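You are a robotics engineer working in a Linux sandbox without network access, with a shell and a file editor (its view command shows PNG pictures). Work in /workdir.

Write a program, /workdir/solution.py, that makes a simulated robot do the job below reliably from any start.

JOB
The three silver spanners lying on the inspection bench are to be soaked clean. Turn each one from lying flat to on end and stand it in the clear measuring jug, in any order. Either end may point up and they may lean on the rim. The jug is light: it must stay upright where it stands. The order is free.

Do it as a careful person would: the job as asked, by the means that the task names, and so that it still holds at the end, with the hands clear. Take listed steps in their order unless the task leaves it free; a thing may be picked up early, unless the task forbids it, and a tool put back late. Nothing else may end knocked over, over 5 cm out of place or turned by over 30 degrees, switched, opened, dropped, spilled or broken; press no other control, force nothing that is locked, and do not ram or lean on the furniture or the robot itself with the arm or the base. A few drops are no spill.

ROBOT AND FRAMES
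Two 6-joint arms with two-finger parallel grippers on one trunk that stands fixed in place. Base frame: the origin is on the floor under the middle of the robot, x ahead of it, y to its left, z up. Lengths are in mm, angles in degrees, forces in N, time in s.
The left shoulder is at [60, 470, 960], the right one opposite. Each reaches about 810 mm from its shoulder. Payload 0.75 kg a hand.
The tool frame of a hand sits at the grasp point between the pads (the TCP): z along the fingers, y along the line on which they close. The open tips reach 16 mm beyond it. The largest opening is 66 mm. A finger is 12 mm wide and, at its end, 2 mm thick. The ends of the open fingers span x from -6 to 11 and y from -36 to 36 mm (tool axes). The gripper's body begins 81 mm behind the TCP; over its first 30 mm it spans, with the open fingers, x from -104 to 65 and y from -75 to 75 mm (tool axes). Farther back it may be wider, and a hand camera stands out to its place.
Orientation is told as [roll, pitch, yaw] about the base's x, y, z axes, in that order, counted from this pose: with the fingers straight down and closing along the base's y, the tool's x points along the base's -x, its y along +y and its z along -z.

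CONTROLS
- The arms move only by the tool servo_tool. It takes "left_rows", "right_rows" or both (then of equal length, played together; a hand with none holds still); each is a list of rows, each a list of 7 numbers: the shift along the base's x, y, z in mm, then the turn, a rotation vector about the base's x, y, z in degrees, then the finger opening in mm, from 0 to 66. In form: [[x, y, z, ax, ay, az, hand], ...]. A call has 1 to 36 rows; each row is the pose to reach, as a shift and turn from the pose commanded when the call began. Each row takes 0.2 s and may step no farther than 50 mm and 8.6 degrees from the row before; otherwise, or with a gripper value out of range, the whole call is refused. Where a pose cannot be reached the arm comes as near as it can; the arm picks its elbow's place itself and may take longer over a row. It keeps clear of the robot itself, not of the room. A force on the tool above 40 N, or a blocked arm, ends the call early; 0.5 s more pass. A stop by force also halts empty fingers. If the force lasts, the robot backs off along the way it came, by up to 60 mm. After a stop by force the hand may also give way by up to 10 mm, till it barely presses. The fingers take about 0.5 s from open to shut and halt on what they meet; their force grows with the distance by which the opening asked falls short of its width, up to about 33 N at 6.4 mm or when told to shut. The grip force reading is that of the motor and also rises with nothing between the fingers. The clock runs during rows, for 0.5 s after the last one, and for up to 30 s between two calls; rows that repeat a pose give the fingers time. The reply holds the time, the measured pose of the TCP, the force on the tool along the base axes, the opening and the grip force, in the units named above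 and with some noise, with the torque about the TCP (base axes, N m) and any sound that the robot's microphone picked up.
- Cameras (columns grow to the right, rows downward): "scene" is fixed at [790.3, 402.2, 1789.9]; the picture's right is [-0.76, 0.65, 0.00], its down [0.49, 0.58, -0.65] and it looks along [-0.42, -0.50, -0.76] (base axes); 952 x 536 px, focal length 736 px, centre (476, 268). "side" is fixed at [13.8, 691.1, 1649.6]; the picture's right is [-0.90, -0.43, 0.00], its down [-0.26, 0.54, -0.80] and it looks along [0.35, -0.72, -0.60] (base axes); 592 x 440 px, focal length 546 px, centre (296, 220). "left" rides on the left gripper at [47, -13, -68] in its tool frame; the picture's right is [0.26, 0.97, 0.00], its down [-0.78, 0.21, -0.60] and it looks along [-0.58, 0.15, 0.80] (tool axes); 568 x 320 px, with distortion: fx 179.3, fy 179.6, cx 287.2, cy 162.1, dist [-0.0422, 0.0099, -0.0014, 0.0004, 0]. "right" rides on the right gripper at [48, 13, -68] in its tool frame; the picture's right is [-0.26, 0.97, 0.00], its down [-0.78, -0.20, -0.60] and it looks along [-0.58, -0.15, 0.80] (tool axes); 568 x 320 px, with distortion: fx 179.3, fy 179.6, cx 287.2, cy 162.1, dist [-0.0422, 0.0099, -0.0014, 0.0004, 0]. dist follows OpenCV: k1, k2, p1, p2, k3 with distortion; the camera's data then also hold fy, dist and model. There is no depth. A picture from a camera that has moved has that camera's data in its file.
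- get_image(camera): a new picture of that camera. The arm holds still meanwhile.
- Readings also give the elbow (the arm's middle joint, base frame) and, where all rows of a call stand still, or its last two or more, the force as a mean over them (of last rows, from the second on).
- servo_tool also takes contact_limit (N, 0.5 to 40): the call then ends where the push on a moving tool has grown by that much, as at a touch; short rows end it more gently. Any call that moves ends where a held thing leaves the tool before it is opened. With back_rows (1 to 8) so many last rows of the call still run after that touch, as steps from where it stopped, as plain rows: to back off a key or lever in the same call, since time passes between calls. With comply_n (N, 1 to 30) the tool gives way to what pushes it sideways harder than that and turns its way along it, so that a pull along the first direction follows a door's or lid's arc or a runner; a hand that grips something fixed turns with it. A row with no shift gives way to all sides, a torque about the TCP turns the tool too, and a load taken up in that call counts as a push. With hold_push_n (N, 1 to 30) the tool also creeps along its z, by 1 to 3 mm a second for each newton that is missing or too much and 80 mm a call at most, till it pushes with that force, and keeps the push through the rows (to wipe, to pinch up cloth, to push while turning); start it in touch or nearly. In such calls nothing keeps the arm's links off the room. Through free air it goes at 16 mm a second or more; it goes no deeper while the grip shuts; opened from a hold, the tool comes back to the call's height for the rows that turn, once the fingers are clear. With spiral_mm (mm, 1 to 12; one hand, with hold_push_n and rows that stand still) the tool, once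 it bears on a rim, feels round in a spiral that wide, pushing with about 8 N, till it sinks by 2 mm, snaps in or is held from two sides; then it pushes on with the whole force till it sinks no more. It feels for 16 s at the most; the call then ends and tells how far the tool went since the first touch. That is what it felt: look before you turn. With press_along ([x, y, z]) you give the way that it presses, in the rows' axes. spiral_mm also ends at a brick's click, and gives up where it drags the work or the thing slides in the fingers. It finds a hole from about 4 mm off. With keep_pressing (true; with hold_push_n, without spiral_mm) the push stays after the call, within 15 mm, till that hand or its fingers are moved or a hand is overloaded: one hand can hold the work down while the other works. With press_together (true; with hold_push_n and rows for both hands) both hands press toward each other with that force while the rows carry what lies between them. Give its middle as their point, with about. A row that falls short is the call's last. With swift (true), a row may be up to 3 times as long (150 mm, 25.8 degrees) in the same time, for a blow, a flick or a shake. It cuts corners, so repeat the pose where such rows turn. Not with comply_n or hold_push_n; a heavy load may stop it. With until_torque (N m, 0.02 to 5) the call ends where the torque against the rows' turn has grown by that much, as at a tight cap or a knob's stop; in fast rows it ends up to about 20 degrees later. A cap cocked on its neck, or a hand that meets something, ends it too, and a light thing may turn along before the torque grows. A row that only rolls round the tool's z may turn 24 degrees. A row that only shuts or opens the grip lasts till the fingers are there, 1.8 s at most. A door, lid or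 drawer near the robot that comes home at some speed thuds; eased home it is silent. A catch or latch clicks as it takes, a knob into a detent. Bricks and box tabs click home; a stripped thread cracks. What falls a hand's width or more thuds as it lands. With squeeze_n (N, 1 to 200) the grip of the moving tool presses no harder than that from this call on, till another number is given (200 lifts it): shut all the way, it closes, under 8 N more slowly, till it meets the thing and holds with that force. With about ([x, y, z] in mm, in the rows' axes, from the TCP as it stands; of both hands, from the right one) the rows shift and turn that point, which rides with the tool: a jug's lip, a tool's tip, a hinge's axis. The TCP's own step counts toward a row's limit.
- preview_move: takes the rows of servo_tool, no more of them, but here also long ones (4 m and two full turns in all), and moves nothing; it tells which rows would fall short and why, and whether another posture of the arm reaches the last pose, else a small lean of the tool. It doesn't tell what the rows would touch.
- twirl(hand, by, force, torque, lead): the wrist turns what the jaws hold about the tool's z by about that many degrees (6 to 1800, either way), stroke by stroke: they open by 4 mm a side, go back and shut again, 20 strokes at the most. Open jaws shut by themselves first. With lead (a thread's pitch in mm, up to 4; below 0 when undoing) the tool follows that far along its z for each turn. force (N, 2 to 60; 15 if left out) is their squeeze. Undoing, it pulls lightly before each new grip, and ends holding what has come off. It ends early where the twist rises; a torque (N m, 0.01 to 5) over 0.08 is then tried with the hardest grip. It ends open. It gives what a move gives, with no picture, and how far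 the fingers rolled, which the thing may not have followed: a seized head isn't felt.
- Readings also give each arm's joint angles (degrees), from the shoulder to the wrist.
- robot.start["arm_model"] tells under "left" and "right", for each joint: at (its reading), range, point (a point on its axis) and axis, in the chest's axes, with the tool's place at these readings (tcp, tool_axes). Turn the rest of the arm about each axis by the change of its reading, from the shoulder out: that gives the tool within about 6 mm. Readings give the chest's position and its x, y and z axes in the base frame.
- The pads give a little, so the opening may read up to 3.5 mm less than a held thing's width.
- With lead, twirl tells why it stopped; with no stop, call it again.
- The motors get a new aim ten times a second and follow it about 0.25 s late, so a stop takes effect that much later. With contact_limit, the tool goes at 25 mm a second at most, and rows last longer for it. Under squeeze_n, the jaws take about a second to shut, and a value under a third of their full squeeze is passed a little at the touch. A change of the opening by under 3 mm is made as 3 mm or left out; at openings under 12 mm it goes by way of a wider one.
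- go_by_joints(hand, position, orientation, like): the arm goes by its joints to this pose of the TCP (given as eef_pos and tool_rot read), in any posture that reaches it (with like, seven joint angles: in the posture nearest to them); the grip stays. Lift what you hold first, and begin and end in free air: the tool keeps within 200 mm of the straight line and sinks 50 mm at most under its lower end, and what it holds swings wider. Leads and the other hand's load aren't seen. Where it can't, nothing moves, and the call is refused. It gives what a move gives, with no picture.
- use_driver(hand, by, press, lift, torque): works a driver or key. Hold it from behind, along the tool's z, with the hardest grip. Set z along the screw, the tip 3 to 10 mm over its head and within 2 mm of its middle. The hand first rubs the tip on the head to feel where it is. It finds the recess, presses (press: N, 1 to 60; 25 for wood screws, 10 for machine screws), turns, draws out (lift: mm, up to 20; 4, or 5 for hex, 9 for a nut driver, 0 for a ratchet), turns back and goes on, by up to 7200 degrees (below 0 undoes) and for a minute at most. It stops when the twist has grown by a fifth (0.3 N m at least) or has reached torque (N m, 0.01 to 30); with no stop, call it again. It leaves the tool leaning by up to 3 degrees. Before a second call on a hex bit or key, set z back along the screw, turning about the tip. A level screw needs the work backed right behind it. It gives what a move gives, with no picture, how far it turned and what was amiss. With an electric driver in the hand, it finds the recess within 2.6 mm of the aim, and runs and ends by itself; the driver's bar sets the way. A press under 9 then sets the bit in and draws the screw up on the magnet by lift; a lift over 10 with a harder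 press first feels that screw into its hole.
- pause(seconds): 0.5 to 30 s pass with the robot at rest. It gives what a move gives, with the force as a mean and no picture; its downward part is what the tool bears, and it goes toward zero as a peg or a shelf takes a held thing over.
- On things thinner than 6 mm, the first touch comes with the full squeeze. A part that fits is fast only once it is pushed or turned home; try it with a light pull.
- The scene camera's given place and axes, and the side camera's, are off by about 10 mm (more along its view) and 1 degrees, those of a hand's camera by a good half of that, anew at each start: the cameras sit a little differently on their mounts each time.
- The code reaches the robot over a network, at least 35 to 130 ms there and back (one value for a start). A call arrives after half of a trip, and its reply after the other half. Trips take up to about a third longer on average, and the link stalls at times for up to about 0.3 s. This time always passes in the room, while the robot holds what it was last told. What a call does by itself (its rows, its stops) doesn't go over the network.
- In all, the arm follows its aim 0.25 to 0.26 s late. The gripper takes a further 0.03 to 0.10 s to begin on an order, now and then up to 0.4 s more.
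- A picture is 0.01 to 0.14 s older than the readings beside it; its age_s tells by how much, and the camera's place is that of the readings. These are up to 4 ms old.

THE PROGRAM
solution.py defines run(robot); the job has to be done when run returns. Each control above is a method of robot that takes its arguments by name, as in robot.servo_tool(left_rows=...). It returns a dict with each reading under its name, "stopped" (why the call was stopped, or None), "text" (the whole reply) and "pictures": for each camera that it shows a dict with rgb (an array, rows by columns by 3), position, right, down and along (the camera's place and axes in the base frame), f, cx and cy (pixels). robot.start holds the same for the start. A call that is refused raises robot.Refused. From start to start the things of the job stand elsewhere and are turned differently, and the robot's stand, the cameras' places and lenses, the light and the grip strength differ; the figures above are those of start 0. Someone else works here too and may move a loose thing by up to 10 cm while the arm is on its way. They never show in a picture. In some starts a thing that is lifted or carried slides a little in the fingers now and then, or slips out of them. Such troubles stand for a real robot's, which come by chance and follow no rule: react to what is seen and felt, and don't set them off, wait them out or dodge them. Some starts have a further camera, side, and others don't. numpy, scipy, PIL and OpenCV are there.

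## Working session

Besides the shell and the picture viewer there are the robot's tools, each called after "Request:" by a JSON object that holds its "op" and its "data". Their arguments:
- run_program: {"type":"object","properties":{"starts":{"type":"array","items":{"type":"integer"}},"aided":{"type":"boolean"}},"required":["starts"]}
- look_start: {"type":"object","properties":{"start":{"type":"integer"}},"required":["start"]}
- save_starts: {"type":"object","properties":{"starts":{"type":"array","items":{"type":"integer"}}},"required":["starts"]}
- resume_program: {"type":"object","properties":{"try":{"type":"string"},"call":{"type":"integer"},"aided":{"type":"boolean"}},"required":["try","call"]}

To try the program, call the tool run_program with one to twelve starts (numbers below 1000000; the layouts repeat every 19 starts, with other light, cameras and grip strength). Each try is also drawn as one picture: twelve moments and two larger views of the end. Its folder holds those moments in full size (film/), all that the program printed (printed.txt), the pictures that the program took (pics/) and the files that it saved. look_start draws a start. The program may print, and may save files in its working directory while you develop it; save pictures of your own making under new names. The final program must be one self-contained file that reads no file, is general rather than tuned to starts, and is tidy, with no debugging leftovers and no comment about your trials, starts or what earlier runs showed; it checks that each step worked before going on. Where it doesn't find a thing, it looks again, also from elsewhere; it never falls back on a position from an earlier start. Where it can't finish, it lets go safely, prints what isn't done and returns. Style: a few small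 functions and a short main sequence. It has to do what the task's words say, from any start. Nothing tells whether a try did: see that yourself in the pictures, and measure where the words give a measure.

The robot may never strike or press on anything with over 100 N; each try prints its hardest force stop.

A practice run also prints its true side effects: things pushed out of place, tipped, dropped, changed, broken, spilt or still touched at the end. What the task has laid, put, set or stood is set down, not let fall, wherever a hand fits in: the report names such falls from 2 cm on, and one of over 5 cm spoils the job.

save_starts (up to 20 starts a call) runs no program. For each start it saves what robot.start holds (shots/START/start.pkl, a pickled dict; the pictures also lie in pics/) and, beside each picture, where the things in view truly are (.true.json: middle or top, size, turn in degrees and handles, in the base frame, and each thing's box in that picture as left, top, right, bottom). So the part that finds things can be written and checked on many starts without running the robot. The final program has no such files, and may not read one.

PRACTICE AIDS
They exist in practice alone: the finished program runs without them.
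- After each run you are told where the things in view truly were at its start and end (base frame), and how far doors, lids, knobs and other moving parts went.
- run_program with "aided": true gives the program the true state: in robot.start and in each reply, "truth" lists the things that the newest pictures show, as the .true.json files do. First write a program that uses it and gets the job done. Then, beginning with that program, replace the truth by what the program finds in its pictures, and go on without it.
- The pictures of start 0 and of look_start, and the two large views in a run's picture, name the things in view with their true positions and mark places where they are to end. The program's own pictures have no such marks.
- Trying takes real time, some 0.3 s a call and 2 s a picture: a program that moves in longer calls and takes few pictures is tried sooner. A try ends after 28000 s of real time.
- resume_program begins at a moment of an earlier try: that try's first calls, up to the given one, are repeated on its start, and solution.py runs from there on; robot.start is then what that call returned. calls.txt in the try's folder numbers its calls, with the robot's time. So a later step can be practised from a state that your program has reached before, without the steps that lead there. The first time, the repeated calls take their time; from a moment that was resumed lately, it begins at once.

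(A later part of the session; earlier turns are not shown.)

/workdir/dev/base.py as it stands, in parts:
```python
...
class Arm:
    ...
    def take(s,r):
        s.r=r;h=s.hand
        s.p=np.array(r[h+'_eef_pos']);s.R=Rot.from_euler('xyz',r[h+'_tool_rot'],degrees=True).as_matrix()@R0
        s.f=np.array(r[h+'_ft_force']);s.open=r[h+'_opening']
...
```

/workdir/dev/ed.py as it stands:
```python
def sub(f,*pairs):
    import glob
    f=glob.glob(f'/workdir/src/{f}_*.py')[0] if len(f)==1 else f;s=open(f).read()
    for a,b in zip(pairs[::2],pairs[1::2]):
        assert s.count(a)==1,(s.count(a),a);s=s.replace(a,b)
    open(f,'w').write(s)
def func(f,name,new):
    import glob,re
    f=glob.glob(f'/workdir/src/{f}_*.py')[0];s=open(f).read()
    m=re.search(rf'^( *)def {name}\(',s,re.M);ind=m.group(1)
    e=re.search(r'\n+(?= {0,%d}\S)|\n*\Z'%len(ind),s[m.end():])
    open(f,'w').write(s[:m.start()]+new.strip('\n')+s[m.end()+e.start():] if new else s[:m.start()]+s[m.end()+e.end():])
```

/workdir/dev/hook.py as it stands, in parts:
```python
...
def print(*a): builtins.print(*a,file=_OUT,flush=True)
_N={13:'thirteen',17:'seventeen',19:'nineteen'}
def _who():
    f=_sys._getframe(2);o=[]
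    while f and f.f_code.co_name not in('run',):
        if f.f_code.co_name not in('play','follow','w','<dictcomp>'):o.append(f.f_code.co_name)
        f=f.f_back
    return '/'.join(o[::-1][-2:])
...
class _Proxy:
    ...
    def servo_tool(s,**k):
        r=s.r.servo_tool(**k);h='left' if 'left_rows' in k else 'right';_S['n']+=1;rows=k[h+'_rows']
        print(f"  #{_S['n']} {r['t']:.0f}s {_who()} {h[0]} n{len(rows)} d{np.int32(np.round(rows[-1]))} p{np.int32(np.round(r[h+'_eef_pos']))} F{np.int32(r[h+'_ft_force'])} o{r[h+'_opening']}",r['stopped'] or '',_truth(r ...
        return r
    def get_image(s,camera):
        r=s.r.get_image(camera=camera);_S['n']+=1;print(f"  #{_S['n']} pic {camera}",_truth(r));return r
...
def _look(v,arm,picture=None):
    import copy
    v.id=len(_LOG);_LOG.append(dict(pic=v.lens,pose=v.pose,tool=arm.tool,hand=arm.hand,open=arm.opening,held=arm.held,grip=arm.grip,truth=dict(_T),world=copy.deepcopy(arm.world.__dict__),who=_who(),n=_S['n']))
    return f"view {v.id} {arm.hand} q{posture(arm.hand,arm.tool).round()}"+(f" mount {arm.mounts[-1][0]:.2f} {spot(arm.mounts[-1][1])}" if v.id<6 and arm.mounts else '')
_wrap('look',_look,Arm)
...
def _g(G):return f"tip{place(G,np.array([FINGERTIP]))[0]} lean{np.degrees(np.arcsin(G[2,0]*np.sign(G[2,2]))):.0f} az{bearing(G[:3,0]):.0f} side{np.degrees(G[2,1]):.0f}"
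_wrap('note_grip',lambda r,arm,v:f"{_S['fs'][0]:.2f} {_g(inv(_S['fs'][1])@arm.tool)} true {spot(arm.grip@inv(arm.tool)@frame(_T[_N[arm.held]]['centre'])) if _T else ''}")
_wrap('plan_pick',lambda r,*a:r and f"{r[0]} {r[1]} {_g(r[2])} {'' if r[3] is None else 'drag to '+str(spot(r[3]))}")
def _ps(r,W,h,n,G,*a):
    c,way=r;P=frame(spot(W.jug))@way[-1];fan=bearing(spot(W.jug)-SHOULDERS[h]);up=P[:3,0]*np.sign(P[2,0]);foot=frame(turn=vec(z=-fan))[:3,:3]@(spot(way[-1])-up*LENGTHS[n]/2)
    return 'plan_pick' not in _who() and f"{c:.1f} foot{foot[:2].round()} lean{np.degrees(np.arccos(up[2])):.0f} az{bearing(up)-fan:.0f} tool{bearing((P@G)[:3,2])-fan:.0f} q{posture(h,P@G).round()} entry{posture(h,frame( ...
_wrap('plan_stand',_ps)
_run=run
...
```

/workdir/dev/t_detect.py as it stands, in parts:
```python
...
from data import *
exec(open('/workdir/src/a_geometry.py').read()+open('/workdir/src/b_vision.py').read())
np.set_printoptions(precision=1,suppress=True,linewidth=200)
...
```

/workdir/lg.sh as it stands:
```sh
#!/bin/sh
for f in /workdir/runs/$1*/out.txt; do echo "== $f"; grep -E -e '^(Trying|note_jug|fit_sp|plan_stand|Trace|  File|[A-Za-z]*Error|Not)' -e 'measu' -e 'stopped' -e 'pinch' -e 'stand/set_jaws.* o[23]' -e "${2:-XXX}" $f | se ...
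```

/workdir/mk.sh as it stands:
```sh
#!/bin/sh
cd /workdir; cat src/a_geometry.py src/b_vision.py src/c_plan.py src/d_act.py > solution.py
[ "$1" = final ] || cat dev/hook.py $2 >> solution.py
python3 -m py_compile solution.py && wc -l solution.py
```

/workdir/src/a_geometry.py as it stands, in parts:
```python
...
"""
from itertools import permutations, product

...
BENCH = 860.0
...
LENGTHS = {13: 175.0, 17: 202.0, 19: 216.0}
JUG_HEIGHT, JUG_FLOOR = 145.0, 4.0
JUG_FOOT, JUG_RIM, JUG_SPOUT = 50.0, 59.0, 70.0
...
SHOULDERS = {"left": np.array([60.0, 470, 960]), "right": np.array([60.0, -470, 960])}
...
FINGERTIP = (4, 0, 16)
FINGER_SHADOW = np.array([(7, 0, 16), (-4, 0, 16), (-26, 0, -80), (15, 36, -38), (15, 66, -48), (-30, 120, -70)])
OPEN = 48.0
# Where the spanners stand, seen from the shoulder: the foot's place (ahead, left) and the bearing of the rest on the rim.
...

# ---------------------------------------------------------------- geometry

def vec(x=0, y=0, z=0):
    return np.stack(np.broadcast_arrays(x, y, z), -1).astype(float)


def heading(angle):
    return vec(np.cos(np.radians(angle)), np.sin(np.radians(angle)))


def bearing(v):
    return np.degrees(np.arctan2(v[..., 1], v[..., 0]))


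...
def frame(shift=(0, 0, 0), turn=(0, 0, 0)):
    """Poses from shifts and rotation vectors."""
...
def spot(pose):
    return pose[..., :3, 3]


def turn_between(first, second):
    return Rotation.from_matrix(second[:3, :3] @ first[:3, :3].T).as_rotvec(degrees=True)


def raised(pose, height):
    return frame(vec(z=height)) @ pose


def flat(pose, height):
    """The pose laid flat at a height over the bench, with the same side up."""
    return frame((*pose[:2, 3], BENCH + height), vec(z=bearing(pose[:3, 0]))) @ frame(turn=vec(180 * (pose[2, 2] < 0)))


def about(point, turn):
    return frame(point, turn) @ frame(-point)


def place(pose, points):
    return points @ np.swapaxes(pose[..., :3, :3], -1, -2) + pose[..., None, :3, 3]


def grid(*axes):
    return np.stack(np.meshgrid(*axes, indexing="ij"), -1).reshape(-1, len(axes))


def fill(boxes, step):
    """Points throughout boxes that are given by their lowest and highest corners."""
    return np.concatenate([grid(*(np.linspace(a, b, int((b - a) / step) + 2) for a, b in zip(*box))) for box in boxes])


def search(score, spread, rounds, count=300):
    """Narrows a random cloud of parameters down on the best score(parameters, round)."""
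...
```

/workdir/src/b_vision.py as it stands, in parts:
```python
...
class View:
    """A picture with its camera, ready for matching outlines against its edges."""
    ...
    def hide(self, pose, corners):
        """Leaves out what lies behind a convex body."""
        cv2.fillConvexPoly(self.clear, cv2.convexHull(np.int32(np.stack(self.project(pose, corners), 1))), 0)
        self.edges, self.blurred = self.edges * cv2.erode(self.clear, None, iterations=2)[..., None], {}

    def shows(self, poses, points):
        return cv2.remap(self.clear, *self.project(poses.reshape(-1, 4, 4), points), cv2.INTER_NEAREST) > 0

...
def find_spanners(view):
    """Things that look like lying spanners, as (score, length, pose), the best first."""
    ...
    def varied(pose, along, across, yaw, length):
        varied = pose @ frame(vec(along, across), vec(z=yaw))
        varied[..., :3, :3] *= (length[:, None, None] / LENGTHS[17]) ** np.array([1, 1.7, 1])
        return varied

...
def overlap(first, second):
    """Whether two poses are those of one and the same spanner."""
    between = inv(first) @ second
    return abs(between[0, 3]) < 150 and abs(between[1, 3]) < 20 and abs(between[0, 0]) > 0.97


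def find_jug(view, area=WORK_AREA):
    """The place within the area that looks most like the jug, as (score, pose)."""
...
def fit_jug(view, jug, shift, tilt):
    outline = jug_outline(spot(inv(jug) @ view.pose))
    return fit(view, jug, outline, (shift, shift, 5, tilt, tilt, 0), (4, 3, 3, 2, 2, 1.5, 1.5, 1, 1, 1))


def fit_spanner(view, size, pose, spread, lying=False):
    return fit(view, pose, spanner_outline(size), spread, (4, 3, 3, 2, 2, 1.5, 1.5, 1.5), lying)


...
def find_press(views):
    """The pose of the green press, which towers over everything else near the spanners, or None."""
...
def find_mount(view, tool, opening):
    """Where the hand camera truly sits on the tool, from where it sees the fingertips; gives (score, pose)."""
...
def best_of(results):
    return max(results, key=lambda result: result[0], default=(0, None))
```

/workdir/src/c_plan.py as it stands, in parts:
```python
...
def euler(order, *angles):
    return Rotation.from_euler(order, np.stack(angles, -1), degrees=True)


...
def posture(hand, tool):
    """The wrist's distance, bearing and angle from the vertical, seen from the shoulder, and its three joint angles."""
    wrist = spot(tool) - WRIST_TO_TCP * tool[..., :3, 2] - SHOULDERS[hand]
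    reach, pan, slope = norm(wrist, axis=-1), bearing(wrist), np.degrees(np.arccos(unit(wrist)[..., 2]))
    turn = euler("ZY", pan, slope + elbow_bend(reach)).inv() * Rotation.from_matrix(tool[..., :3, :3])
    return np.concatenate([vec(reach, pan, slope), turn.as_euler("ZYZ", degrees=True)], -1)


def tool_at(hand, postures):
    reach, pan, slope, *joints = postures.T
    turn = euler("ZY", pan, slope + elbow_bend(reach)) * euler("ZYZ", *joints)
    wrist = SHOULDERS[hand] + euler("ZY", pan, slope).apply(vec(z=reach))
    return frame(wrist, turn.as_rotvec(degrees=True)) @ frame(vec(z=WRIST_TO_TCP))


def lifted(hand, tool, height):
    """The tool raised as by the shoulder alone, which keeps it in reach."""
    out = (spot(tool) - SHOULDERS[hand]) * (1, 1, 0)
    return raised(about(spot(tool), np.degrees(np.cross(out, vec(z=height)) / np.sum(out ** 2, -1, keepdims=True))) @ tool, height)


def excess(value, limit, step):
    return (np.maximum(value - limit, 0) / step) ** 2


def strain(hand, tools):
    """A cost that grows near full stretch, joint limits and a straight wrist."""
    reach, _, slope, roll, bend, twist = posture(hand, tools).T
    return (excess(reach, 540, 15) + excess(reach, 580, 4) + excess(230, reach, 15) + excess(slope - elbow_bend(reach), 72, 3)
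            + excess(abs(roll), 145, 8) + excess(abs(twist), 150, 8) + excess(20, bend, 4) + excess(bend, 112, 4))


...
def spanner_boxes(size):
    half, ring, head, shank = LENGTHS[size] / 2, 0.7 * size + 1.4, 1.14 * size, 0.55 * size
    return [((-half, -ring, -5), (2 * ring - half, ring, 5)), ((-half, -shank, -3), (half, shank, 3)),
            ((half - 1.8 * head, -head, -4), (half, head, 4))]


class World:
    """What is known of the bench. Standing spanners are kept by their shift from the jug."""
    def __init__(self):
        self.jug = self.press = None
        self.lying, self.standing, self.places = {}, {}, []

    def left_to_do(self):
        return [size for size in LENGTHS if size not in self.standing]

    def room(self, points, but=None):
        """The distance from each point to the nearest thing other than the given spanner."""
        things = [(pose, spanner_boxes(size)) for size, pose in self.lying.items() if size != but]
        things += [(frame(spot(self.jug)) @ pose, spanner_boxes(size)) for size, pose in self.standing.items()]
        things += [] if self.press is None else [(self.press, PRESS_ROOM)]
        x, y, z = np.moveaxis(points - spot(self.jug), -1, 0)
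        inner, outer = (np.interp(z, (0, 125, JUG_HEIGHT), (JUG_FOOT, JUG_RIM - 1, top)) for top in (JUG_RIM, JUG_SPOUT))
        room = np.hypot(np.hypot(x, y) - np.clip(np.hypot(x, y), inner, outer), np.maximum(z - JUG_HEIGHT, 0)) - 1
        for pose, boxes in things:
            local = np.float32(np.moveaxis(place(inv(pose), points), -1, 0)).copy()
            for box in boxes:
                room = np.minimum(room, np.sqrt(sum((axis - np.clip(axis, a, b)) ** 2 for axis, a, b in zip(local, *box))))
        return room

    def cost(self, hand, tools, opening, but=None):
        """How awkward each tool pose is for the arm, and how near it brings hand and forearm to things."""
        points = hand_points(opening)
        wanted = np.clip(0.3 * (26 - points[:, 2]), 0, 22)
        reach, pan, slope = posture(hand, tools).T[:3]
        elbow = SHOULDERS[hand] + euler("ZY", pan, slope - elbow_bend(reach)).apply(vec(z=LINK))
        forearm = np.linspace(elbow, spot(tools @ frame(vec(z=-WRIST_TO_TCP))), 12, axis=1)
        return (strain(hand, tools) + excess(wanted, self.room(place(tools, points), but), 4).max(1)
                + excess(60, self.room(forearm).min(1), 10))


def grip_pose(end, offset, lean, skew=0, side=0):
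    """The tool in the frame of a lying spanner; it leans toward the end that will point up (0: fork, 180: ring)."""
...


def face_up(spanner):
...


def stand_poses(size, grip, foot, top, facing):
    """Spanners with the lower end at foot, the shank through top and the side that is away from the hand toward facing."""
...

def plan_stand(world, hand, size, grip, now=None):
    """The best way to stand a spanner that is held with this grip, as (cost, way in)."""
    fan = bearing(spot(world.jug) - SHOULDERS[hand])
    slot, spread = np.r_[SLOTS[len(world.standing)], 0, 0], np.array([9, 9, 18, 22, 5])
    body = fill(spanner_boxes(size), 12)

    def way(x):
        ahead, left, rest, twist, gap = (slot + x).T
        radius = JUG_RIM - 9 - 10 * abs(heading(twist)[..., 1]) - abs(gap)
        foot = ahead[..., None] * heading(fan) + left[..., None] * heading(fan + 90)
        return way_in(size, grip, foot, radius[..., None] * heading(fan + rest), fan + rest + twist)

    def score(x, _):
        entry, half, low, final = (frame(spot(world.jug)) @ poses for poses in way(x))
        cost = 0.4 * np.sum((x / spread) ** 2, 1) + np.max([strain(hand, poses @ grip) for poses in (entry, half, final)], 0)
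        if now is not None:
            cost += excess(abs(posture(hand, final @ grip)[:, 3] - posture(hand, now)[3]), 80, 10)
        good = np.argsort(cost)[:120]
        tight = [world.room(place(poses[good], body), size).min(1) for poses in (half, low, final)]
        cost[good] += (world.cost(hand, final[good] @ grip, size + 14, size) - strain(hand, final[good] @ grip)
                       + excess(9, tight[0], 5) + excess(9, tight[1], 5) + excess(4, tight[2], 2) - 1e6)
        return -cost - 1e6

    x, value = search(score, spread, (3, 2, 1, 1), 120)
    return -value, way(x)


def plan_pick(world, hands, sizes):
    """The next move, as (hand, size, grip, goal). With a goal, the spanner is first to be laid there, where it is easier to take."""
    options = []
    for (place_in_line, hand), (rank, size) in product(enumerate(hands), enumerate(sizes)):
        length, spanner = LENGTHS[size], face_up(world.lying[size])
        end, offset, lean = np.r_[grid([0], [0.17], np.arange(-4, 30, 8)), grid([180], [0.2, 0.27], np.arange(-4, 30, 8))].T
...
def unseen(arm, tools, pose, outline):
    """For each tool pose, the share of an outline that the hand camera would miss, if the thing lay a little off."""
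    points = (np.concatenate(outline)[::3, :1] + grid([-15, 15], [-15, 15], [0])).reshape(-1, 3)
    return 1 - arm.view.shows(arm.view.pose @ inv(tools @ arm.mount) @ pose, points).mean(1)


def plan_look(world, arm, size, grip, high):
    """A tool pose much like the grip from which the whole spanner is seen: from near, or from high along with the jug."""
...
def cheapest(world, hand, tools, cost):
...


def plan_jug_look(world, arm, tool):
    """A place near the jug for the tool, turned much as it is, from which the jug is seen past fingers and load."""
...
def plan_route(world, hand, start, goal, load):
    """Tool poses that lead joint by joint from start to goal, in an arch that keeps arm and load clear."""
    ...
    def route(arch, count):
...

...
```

View /tmp/s.png

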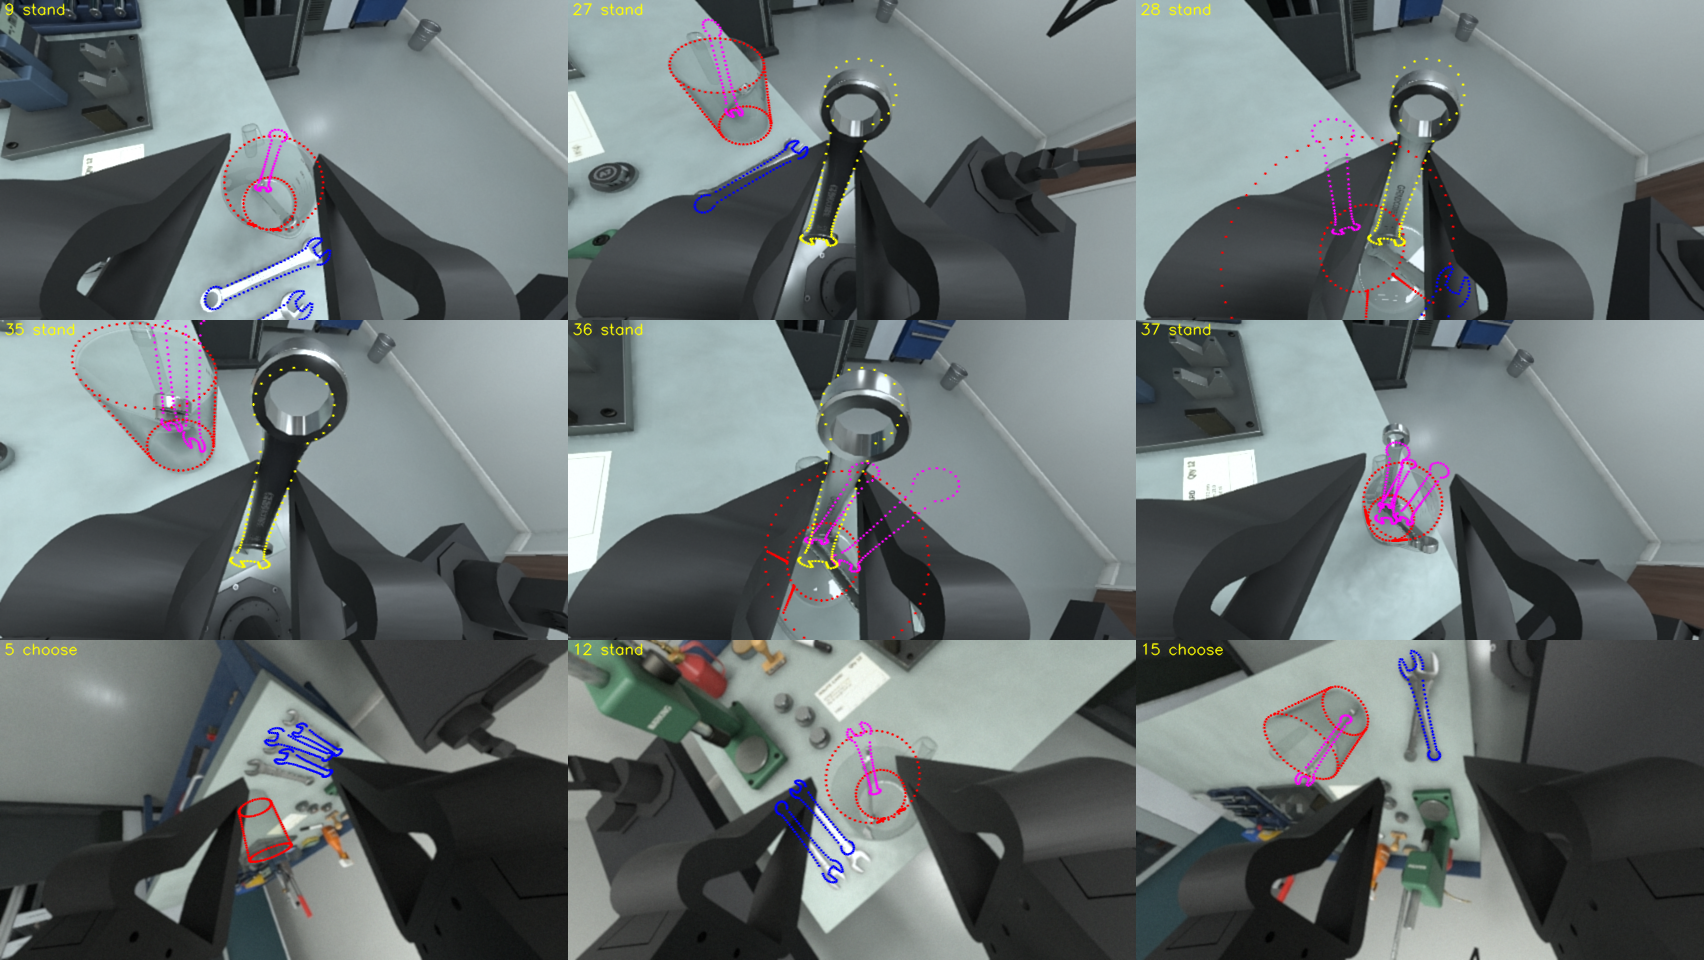

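```bash
cd /workdir/dev; python3 - <<'E'
from ed import *
s=open('/workdir/src/a_geometry.py').read();i=s.index('OPEN = 48.0');j=s.index('\n\n\n# ------')
s=s[:i]+'''OPEN = 42.0
# Where the spanners stand, seen from the shoulder: the foot's place (ahead, left), the way they lean and how far.
SLOTS = [(-11, 12, 24, 18), (-13, -15, -22, 18), (-30, 0, 0, 23)]
STEPS = 40'''+s[j:];open('/workdir/src/a_geometry.py','w').write(s)
sub('a','from itertools','from collections import Counter\nfrom itertools')
sub('b','(length[:, None, None] / LENGTHS[17]) **','abs(length[:, None, None] / LENGTHS[17]) **')
sub('c','''        self.lying, self.standing, self.places = {}, {}, []

    def left_to_do(self):
        return [size for size in LENGTHS if size not in self.standing]
''','''        self.lying, self.standing, self.places, self.snags = {}, {}, [], []
        self.failures = Counter()
''','(frame(spot(self.jug)) @ pose, spanner_boxes(size))','(self.jug @ pose, spanner_boxes(size))',
'''        x, y, z = np.moveaxis(points - spot(self.jug), -1, 0)''','''        x, y, z = np.moveaxis(points - (0 if self.jug is None else spot(self.jug)), -1, 0)''',
'''        return (strain(hand, tools) + excess(wanted, self.room(place(tools, points), but), 4).max(1)''','''        return (strain(hand, tools) + excess(wanted, self.room(place(tools, points), but), wanted / 5).max(1)''',
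"np.clip(0.3 * (26 - points[:, 2]), 0, 22)","np.minimum(4 + 0.2 * (FINGERTIP[2] - points[:, 2]), 22)")
func('c','way_in','''
def way_in(size, grip, foot, leaning, lean, facing):
    """The spanner's poses, as shifts from the jug: from upright over the rim down to the floor, and last at rest on the rim."""
    entry, toward = foot * 0.5 - 8 * heading(facing), heading(leaning)
    slant = toward * np.tan(np.radians(lean))[..., None]
    way = [stand_poses(size, grip, low + vec(z=height), low + vec(z=height + 1) + share * slant, facing)
           for low, height, share in ((entry, 175, 0), (entry, 120, 0.2), (entry, 70, 0.6), (foot, 30, 0.85), (foot, JUG_FLOOR, 1))]
    along = np.sum(foot * toward, -1, keepdims=True)
    to_rim = np.sqrt(abs(along ** 2 + (JUG_RIM - 6) ** 2 - np.sum(foot ** 2, -1, keepdims=True))) - along
    return way + [stand_poses(size, grip, foot + vec(z=JUG_FLOOR), foot + toward * to_rim + vec(z=JUG_HEIGHT), facing)]
''')
func('c','plan_stand','''
def plan_stand(world, hand, size, grip, now=None):
    """The best way to stand a spanner that is held with this grip, as (cost, way in).

    It leans well away from the hand, so that it cannot topple back, and stops short of the rim, which would rock the jug.
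    """
    fan = bearing(spot(world.jug) - SHOULDERS[hand])
    slot, spread = np.r_[SLOTS[len(world.standing)], 0], np.array([9, 8, 12, 3, 14])
    body = fill(spanner_boxes(size), 12)

    def way(x):
        ahead, left, leaning, lean, twist = (slot + x).T
        foot = ahead[..., None] * heading(fan) + left[..., None] * heading(fan + 90)
        return way_in(size, grip, foot, fan + leaning, lean, fan + leaning + twist)

    def score(x, _):
        entry, _, half, low, final, _ = (world.jug @ poses for poses in way(x))
        cost = 0.5 * np.sum((x / spread) ** 2, 1) + excess(18, slot[3] + x[:, 3], 0.8)
        cost += np.max([strain(hand, poses @ grip) for poses in (entry, half, final)], 0)
        if now is not None:
            cost += excess(abs(posture(hand, final @ grip)[:, 5] - posture(hand, now)[5]), 90, 30)
        for snag in world.snags:
            cost += excess(20, norm(spot(final)[:, :2] - snag, axis=1), 4)
        good = np.argsort(cost)[:120]
        tight = [world.room(place(poses[good], body), size).min(1) for poses in (half, low, final)]
        cost[good] += (world.cost(hand, final[good] @ grip, size + 14, size) - strain(hand, final[good] @ grip)
                       + excess(9, tight[0], 5) + excess(9, tight[1], 5) + excess(8, tight[2], 2.5) - 1e6)
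        return -cost - 1e6

    x, value = search(score, spread, (3, 2, 1, 1), 120)
    return -value, way(x)
''')
func('c','plan_pick','''
def plan_pick(world, hands):
    """The next move, as (hand, size, grip, goal). With a goal, the spanner is first to be laid there, where it is easier to take.

    The shortest goes first if it can, as the fingers reach deepest into the jug for it.
    """
    options = []
    sizes = sorted(world.lying, key=lambda size: (world.failures[size] // 3, size))
    for (place_in_line, hand), (rank, size) in product(enumerate(hands), enumerate(sizes)):
        length, spanner = LENGTHS[size], face_up(world.lying[size])
        end, offset, lean = np.r_[grid([0], [0.17], np.arange(-4, 30, 8)), grid([180], [0.19, 0.27], np.arange(-4, 30, 8))].T
        grips = grip_pose(end, offset * length, lean)
        liking = 3 * place_in_line + 20 * rank + ((lean - 8) / 20) ** 2 + (offset > 0.2) * (size - 12) / 4
        options += [(cost, hand, size, grip, grip, None) for cost, grip in zip(liking + world.cost(hand, spanner @ grips, OPEN, size), grips)]
        kinds = grid([0, 180], [0, 0.19 * length], [0, 20, 32, 44], [0, -12, 12, -24, 24], [0, -6, 6])
        drag_costs = world.cost(hand, spanner @ grip_pose(*kinds.T), OPEN, size) + np.sum((kinds[:, 2:] / (50, 15, 6)) ** 2, 1)
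        drag = grip_pose(*kinds[drag_costs.argmin()])
        for former, share in product(world.places, (0, 0.3)):
            goal = frame(share * (spot(spanner) - spot(former))) @ former
            costs = (liking + world.cost(hand, goal @ grips, OPEN, size) + 2 + norm(spot(goal) - spot(spanner)) / 60
                     + drag_costs.min() + world.cost(hand, goal @ drag[None], OPEN, size)
                     + excess(12, world.room(place(goal, fill(spanner_boxes(size), 12)), size).min(), 1))
            options += [(cost, hand, size, grip, drag, goal) for cost, grip in zip(costs, grips)]
    best, choice, stand_costs = np.inf, None, {}
    for cost, hand, size, grip, first_grip, goal in sorted(options, key=lambda option: option[0]):
        key = hand, size, grip.tobytes()
        if key not in stand_costs and cost + 1 < best and len(stand_costs) < 16:
            stand_costs[key] = plan_stand(world, hand, size, grip)[0]
            if cost + stand_costs[key] < best:
                best, choice = cost + stand_costs[key], (hand, size, first_grip, goal)
    return choice
''')
sub('c','''    return 1 - arm.view.shows(arm.view.pose @ inv(tools @ arm.mount) @ pose, points).mean(1)''','''    view = arm.view if arm.held else arm.empty_view
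    return 1 - view.shows(view.pose @ inv(tools @ arm.mount) @ pose, points).mean(1)''')
E
cat > ../src/d_act.py <<'E'
# ---------------------------------------------------------------- moving

class Setback(Exception):
    """A step that did not work and is to be tried again."""


class Arm:
    """An arm with its hand camera. Moves count from the measured pose, which takes up the give of the soft joints."""

    def __init__(self, robot, hand, world):
        self.robot, self.hand, self.world = robot, hand, world
        self.jaws, self.held, self.grip, self.origin = OPEN, None, None, None
        self.view = self.empty_view = self.mount = None
        self.mounts, self.sag = [], frame()
        self.read(robot.start)

    def read(self, reply):
        turn = euler("xyz", *reply[self.hand + "_tool_rot"]).as_rotvec(degrees=True)
        self.tool = frame(reply[self.hand + "_eef_pos"]) @ self.sag @ frame(turn=turn) @ frame(turn=vec(y=180))
        self.opening = reply[self.hand + "_opening"]

    def servo(self, rows, **options):
        reply = self.robot.servo_tool(**{self.hand + "_rows": np.asarray(rows, float).tolist()}, **options)
        self.read(reply)
        if self.held and self.opening < 8:
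            self.world.lying[self.held], self.held = self.origin, None
            raise Setback("the spanner slipped out")
        if reply["stopped"]:
            raise Setback(reply["stopped"])

    def play(self, poses):
        start = self.tool
        for i in range(0, len(poses), 36):
            self.servo([[*(spot(pose) - spot(start)), *turn_between(start, pose), self.jaws] for pose in poses[i:i + 36]])
            start = poses[i:i + 36][-1]

    def follow(self, route, step):
        effort = np.cumsum([max(norm(spot(b) - spot(a)) / step, norm(turn_between(a, b)) / 6) for a, b in zip(route, route[1:])])
        self.play(route[1:][np.searchsorted(effort, np.linspace(0, effort[-1], int(effort[-1]) + 2)[1:])])

    def move(self, goal, step=12, within=5):
        """Goes straight to the goal and makes up for what friction leaves."""
        for attempt in range(3):
            shift, turn = spot(goal) - spot(self.tool), turn_between(self.tool, goal)
            if attempt and norm(shift) < within and norm(turn) < 0.7 * within:
                break
            part = np.linspace(0, 1, 200)[:, None]
            self.follow(frame(part * shift) @ about(spot(self.tool), part * turn) @ self.tool, step)

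    def load(self):
        """Points of what the hand holds, in the tool's frame."""
        return place(inv(self.grip), fill(spanner_boxes(self.held), 25)) if self.held else np.array([FINGERTIP])

    def travel(self, goal):
        self.follow(plan_route(self.world, self.hand, self.tool, goal, self.load()), 20 if self.held else 30)
        self.move(goal, within=8)

    def set_jaws(self, opening):
        self.jaws = opening
        self.play([self.tool] * 2)

    def seat(self, goal):
        """Sinks to the goal or a little beyond till borne from below, then takes the push off; tells whether it is borne."""
        for depth in (6, 12, 18, 24, 30):
            self.move(raised(goal, -depth), 4, np.inf)
            short = self.tool[2, 3] - goal[2, 3] + depth
            if short > 4.5:
                self.play([raised(self.tool, short + 1)])
                return True
        return False

    def pinch(self):
        """Shuts the jaws with their tips kept lightly on the bench."""
        self.jaws = 0
        self.servo([[0, 0, 0, 0, 0, 0, jaws] for jaws in [OPEN] * 2 + [0] * 5], hold_push_n=3, press_along=[0, 0, -1])

    def look(self):
        """The hand camera's view past fingers and load, placed by where it has seen the open fingertips."""
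        self.view = view = take_view(self.robot, self.hand)
        if not self.held:
            self.empty_view = view
            if len(self.mounts) < 5:
                self.mounts.append(find_mount(view, self.tool, self.opening))
        self.mount = best_of(self.mounts + [(0.15, inv(self.tool) @ view.pose)])[1]
        view.pose, view.pivot = self.tool @ self.mount, spot(self.tool @ frame(vec(z=10)))
        if self.held:
            score, pose = fit_spanner(view, self.held, self.tool @ inv(self.grip), (6, 1, 2, 1, 6, 1.5))
            if score > 0.14:
                self.grip = inv(pose) @ self.tool
            for box in spanner_boxes(self.held):
                view.hide(self.tool @ inv(self.grip), fill([box], 1000))
        for side in (1, -1):
            view.hide(self.tool, (FINGER_SHADOW + vec(y=self.opening / 2)) * (1, side, 1))
        return view


def take_view(robot, camera):
    return View(robot.get_image(camera=camera)["pictures"][camera])


# ---------------------------------------------------------------- keeping track

def note_spanners(world, view):
    """Tells the lying spanners in view apart, by their lengths and last places; gives their sizes."""
    found = [item for item in find_spanners(view) if not (world.standing and behind_jug(view, world.jug, item[2]))]
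    found = [(length, pose) for i, (score, length, pose) in enumerate(found[:3]) if i < 3 - len(world.standing) or score > 0.8]

    def misfit(sizes):
        scales = np.array([length / LENGTHS[size] for size, (length, _) in zip(sizes, found)])
        moves = [min(norm(spot(pose) - spot(world.lying[size])), 60) if size in world.lying else 200 if size in world.standing else 40
                 for size, (_, pose) in zip(sizes, found)]
        return np.sum(((scales - scales.mean()) / 0.03) ** 2 + np.divide(moves, 30) ** 2) + ((scales.mean() - 1) / 0.06) ** 2

    sizes = min(permutations(LENGTHS, len(found)), key=misfit) if found else ()
    world.lying = {size: old for size, old in world.lying.items() if not any(overlap(old, pose) for _, pose in found)}
    for size, (_, pose) in zip(sizes, found):
        world.lying[size] = pose
        world.standing.pop(size, None)
    return sizes


def behind_jug(view, jug, pose):
    sight = np.linspace(spot(pose), spot(view.pose), 200) - spot(jug)
    return np.any((norm(sight[:, :2], axis=1) < JUG_FOOT) & (sight[:, 2] < JUG_HEIGHT + 20))


def note_jug(world, arm):
    """Finds the jug anew in the hand's view and tells whether it stands upright. Its axis shows how far the hand sags."""
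    score, pose = fit_jug(arm.view, world.jug, 14, 2.5)
    if score < 0.25 and (moved := find_jug(arm.view, world.jug[:2, 3] + [[-130], [130]]))[0] > max(0.23, score + 0.03):
        pose = moved[1]
    score, pose = fit_jug(arm.view, flat(pose, 0), 8, 2.5)
    if score < 0.18 or abs(spot(inv(pose) @ arm.tool)[2] - arm.tool[2, 3] + BENCH) > 20:
        return False
    sag = np.degrees(np.cross(pose[:3, 2], vec(z=1)))
    upright = about(spot(arm.tool), sag)
    arm.sag, arm.tool, arm.view.pose = frame(turn=sag) @ arm.sag, upright @ arm.tool, upright @ arm.view.pose
    world.jug = frame((*spot(upright @ pose)[:2], BENCH))
    return True


def survey(robot, arms, world):
    """Looks the bench over with every camera."""
    fixed = [take_view(robot, camera) for camera in ("scene", "side") if camera in robot.start["pictures"]]
    near = [arm.look() for arm in arms]
    if world.press is None:
        world.press = find_press(fixed)
    for views, least in ((fixed, 0.18), (near, 0.24)):
        score, jug = best_of(map(find_jug, views))
        if score > least:
            world.jug = frame((*spot(jug)[:2], BENCH))
            break
    for i, view in enumerate(fixed + near):
        if i == 0 or len(world.lying) + len(world.standing) < len(LENGTHS):
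            note_spanners(world, view)


# ---------------------------------------------------------------- the job

def park(arm):
    """Folds the arm up over its shoulder, away from the bench's things and out of the cameras' way."""
    postures = grid([340, 400, 460], np.arange(-60, 61, 15), [10, 20], [0], [100], [0])
    outward = np.sign(SHOULDERS[arm.hand][1]) * postures[:, 1]
    arm.travel(cheapest(arm.world, arm.hand, tool_at(arm.hand, postures), abs(outward - 15) / 100 - postures[:, 0] / 200))


def choose(arms, world):
    """Looks at the next spanner from above, with the arm that suits it put first; gives (size, grip, where to lay it first or None)."""
    hand, size, grip, _ = plan_pick(world, [arm.hand for arm in arms])
    arms.sort(key=lambda arm: arm.hand != hand)
    arm, other = arms
    if norm((spot(other.tool) - spot(world.lying[size]))[:2]) < 400:
        park(other)
    arm.travel(plan_look(world, arm, size, grip, high=True))
    arm.look()
    note_jug(world, arm)
    seen = note_spanners(world, arm.view)
    if size not in seen:
        world.lying.pop(size, None)
        raise Setback("the spanner is not where it was")
    for pose in (face_up(world.lying[size]) for size in seen):
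        if len(world.places) < 4 and not any(overlap(pose, known) for known in world.places):
            world.places.append(pose)
    return plan_pick(world, [hand])[1:]


def grasp(arm, world, size, grip):
    """Checks the spanner's place from near, then sets the fingertips on the bench astride its shank and shuts them."""
    world.failures[size] += 1
    arm.travel(plan_look(world, arm, size, grip, high=False))
    score, seen = fit_spanner(arm.look(), size, world.lying[size], (12, 12, 4, 2, 2.5, 4), lying=True)
    if score < max(0.55 - 0.1 * world.failures[size], 0.25) or norm(spot(seen) - spot(world.lying[size])) > 30:
        raise Setback("the spanner has moved")
    spanner = world.lying[size] = flat(seen, 6)
    tool = face_up(spanner) @ grip
    arm.move(raised(tool, 30))
    arm.move(raised(tool, 18), 6, 3)
    arm.seat(tool)
    arm.pinch()
    if not 0.7 * size < arm.opening < 1.2 * size + 1:
        raise Setback("the fingers missed the shank")
    arm.held, arm.grip, arm.origin = size, inv(spanner) @ tool, world.lying.pop(size)
    world.failures[size], world.snags = 0, []


def lay_down(arm, goal):
    """Carries the spanner low to a place on the bench and lets go of it there."""
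    size, tool = arm.held, goal @ arm.grip
    if arm.tool[2, 3] < BENCH + 60:
        arm.move(raised(arm.tool, 18), 8)
        arm.move(raised(tool, 24), 8)
    else:
        arm.travel(lifted(arm.hand, tool, 50))
    arm.seat(tool)
    arm.held, arm.world.lying[size] = None, goal
    arm.set_jaws(OPEN)
    arm.move(lifted(arm.hand, arm.tool, 60), within=25)


def line_up(arm, world):
    """Turns the held spanner on end beside the jug, looks at both, and brings it over the mouth; gives the way in."""
    if arm.tool[2, 3] < BENCH + 60:
        arm.move(lifted(arm.hand, arm.tool, 130), within=30)
    arm.look()
    way = plan_stand(world, arm.hand, arm.held, arm.grip)[1]
    arm.travel(plan_jug_look(world, arm, way[-2] @ arm.grip))
    before = spot(world.jug)
    arm.look()
    if not note_jug(world, arm):
        raise Setback("the jug is not in sight")
    if norm(spot(world.jug) - before) > 45:
        raise Setback("the jug has moved")
    way = plan_stand(world, arm.hand, arm.held, arm.grip, arm.tool)[1]
    arm.travel(world.jug @ way[0] @ arm.grip)
    arm.look()
    return way


def stand(arm, world, way):
    """Lowers the spanner till it is felt on the jug's floor, lets it lean on the rim and draws the hand out."""
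    *descent, floor, _ = (world.jug @ pose @ arm.grip for pose in way)
    for tool in descent:
        arm.move(tool, 10, 5)
        if arm.tool[2, 3] > tool[2, 3] + 8:
            break
    if arm.tool[2, 3] > descent[-1][2, 3] + 8 or not arm.seat(floor) or arm.tool[2, 3] > floor[2, 3] + 16 + 4 * len(world.snags):
        world.snags.append(spot(world.jug @ way[-2])[:2])
        raise Setback("the spanner did not reach the jug's floor")
    world.standing[arm.held], arm.held = way[-1], None
    arm.set_jaws(arm.opening + 14)
    arm.move(raised(arm.tool, 20) @ frame(vec(z=-20)), 6, 8)
    arm.move(raised(arm.tool, 30) @ frame(vec(z=-90)), within=25)
    arm.set_jaws(OPEN)
    arm.look()


def back_off(arm):
    """Rises clear of whatever went wrong. Fingers that are shut on nothing open only once they are off the bench."""
    if arm.held:
        lowest = place(arm.tool, arm.load())[:, 2].min()
        if arm.tool[2, 3] - lowest > 80 and lowest < BENCH + JUG_HEIGHT + 30:
            arm.move(lifted(arm.hand, arm.tool, BENCH + JUG_HEIGHT + 30 - lowest), within=10)
        return
    if arm.opening > 3:
        arm.set_jaws(OPEN)
    if arm.tool[2, 3] < BENCH + 200:
        arm.move(lifted(arm.hand, arm.tool, 60), within=30)
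    arm.set_jaws(OPEN)


def next_step(robot, arms, world):
    if arms[0].held:
        stand(arms[0], world, line_up(arms[0], world))
    elif world.lying and world.jug is not None:
        size, grip, goal = choose(arms, world)
        grasp(arms[0], world, size, grip)
        if goal is not None:
            lay_down(arms[0], goal @ grip @ inv(arms[0].grip))
    else:
        survey(robot, arms, world)


def run(robot):
    world = World()
    arms = sorted((Arm(robot, hand, world) for hand in SHOULDERS), key=lambda arm: abs(arm.tool[1, 3]))
    for _ in range(16):
        try:
            next_step(robot, arms, world)
        except Setback as setback:
            print("Trying again:", setback)
            back_off(arms[0])
        if len(world.standing) == len(LENGTHS):
            break
    park(arms[0])
    survey(robot, arms, world)
E
python3 - <<'E'
from ed import *
import re
s=open('hook.py').read()
s=re.sub(r"_wrap\('note_grip'.*\n","",s)
s=s.replace('''    return f"view {v.id}''','''    if arm.held:print(f"note_grip: v{v.id} {_S['fs'][0]:.2f} {_g(inv(_S['fs'][1])@arm.tool)} true {spot(arm.grip@inv(arm.tool)@frame(_T[_N[arm.held]]['centre'])) if _T else ''}")
    return f"view {v.id}''')
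s=s.replace("way[-1]","way[-2]").replace("return 'plan_pick' not in _who() and","return a and")
open('hook.py','w').write(s)
E
cd ..; ./mk.sh; sed -i "s/'stand\/set_jaws.\* o\[23\]'/'stand\/seat' -e 'stand\/set_jaws.* o[23]'/" lg.sh
```

```text
930 solution.py
```

Request:
{"op": "run_program", "data": {"starts": [0,4,2], "aided": true}}

```text
start 0: the program ran to its end; ended at 295 s after 179 calls; force stops 0; side effects: none; picture: runs/017_start0/film.png
truly, at the start (base frame, mm): nineteen millimetre spanner middle [440.0, -50.0, 865.0], turned -90.0 degrees; measuring jug middle [565.0, -90.0, 932.0], turned 0.0 degrees; seventeen millimetre spanner middle [380.0, -50.0, 865.0], turned -90.0 degrees; thirteen millimetre spanner middle [320.0, -50.0, 864.0], turned -90.0 degrees; press lever middle [452.0, 256.0, 1180.0], turned to -0.0 degrees (shut 0.0, open 100.0); oil can middle [410.0, 500.0, 953.0], turned -15.0 degrees; press ram middle [410.0, 200.0, 1052.0], slid to -0.0 (shut 0.0, open 60.0); oil pad tin middle [585.0, 510.0, 870.0], turned -90.0 degrees; rubber stamp middle [600.0, 380.0, 899.0], turned -10.0 degrees; steel end plug middle [545.0, 265.0, 871.0], turned 50.0 degrees
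truly, at the end (base frame, mm): nineteen millimetre spanner middle [559.0, -82.0, 960.0], turned 19.0 degrees; measuring jug middle [562.0, -95.0, 932.0], turned 6.0 degrees; seventeen millimetre spanner middle [565.0, -97.0, 951.0], turned 33.0 degrees; thirteen millimetre spanner middle [547.0, -62.0, 948.0], turned 60.0 degrees; press lever middle [452.0, 256.0, 1180.0], turned to -0.0 degrees (shut 0.0, open 100.0); oil can middle [410.0, 500.0, 953.0], turned -15.0 degrees; press ram middle [410.0, 200.0, 1052.0], slid to -0.0 (shut 0.0, open 60.0); oil pad tin middle [585.0, 510.0, 870.0], turned -90.0 degrees; rubber stamp middle [600.0, 380.0, 899.0], turned -10.0 degrees; steel end plug middle [545.0, 265.0, 871.0], turned 50.0 degrees
truly, parts that move: press lever turns from 0 (shut) to 100 (open) degrees: -0 at the start, -0 to -0 on the way, -0 at the end; press ram slides from 0 (shut) to 60 (open) mm: -0 at the start, -0 to -0 on the way, -0 at the end; jaw drawer slides from 0 (shut) to 380 (open) mm: 0 at the start, 0 to 0 on the way, 0 at the end

start 4: the program ran to its end; ended at 337 s after 198 calls; force stops 0; side effects: none; picture: runs/017_start4/film.png
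truly, at the start (base frame, mm): nineteen millimetre spanner middle [490.0, 50.0, 865.0], turned -90.0 degrees; measuring jug middle [615.0, 10.0, 932.0], turned 0.0 degrees; seventeen millimetre spanner middle [430.0, 50.0, 865.0], turned -90.0 degrees; thirteen millimetre spanner middle [370.0, 50.0, 864.0], turned -90.0 degrees; press ram middle [460.0, 300.0, 1052.0], slid to -0.0 (shut 0.0, open 60.0); press lever middle [502.0, 356.0, 1180.0], turned to -0.0 degrees (shut 0.0, open 100.0)
truly, at the end (base frame, mm): nineteen millimetre spanner middle [597.0, -6.0, 957.0], turned 135.0 degrees; measuring jug middle [611.0, 16.0, 932.0], turned 1.0 degrees; seventeen millimetre spanner middle [609.0, 2.0, 951.0], turned 145.0 degrees; thirteen millimetre spanner middle [623.0, 8.0, 946.0], turned 160.0 degrees; press lever middle [502.0, 356.0, 1180.0], turned to -0.0 degrees (shut 0.0, open 100.0); press ram middle [460.0, 300.0, 1052.0], slid to -0.0 (shut 0.0, open 60.0); oil can middle [460.0, 600.0, 953.0], turned -15.0 degrees
truly, parts that move: press ram slides from 0 (shut) to 60 (open) mm: -0 at the start, -0 to -0 on the way, -0 at the end; press lever turns from 0 (shut) to 100 (open) degrees: -0 at the start, -0 to -0 on the way, -0 at the end; jaw drawer slides from 0 (shut) to 380 (open) mm: 0 at the start, 0 to 0 on the way, 0 at the end

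start 2: the program ran to its end; ended at 268 s after 173 calls; force stops 0; side effects: none; picture: runs/017_start2/film.png
truly, at the start (base frame, mm): nineteen millimetre spanner middle [417.0, -205.0, 865.0], turned -135.0 degrees; measuring jug middle [477.0, -321.0, 932.0], turned -45.0 degrees; seventeen millimetre spanner middle [375.0, -163.0, 865.0], turned -135.0 degrees; thirteen millimetre spanner middle [332.0, -120.0, 864.0], turned -135.0 degrees
truly, at the end (base frame, mm): nineteen millimetre spanner middle [482.0, -335.0, 980.0], turned 5.0 degrees; measuring jug middle [469.0, -331.0, 932.0], turned -40.0 degrees; seventeen millimetre spanner middle [472.0, -330.0, 951.0], turned 2.0 degrees; thirteen millimetre spanner middle [470.0, -321.0, 940.0], turned 52.0 degrees
truly, parts that move: press ram slides from 0 (shut) to 60 (open) mm: -0 at the start, -0 to -0 on the way, -0 at the end; press lever turns from 0 (shut) to 100 (open) degrees: -0 at the start, -0 to -0 on the way, -0 at the end; jaw drawer slides from 0 (shut) to 380 (open) mm: 0 at the start, 0 to 0 on the way, 0 at the end; toggle clamp bar turns from -3 (shut) to 100 (open) degrees: 81.1 at the start, 81.1 to 81.1 on the way, 81.1 at the end
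```

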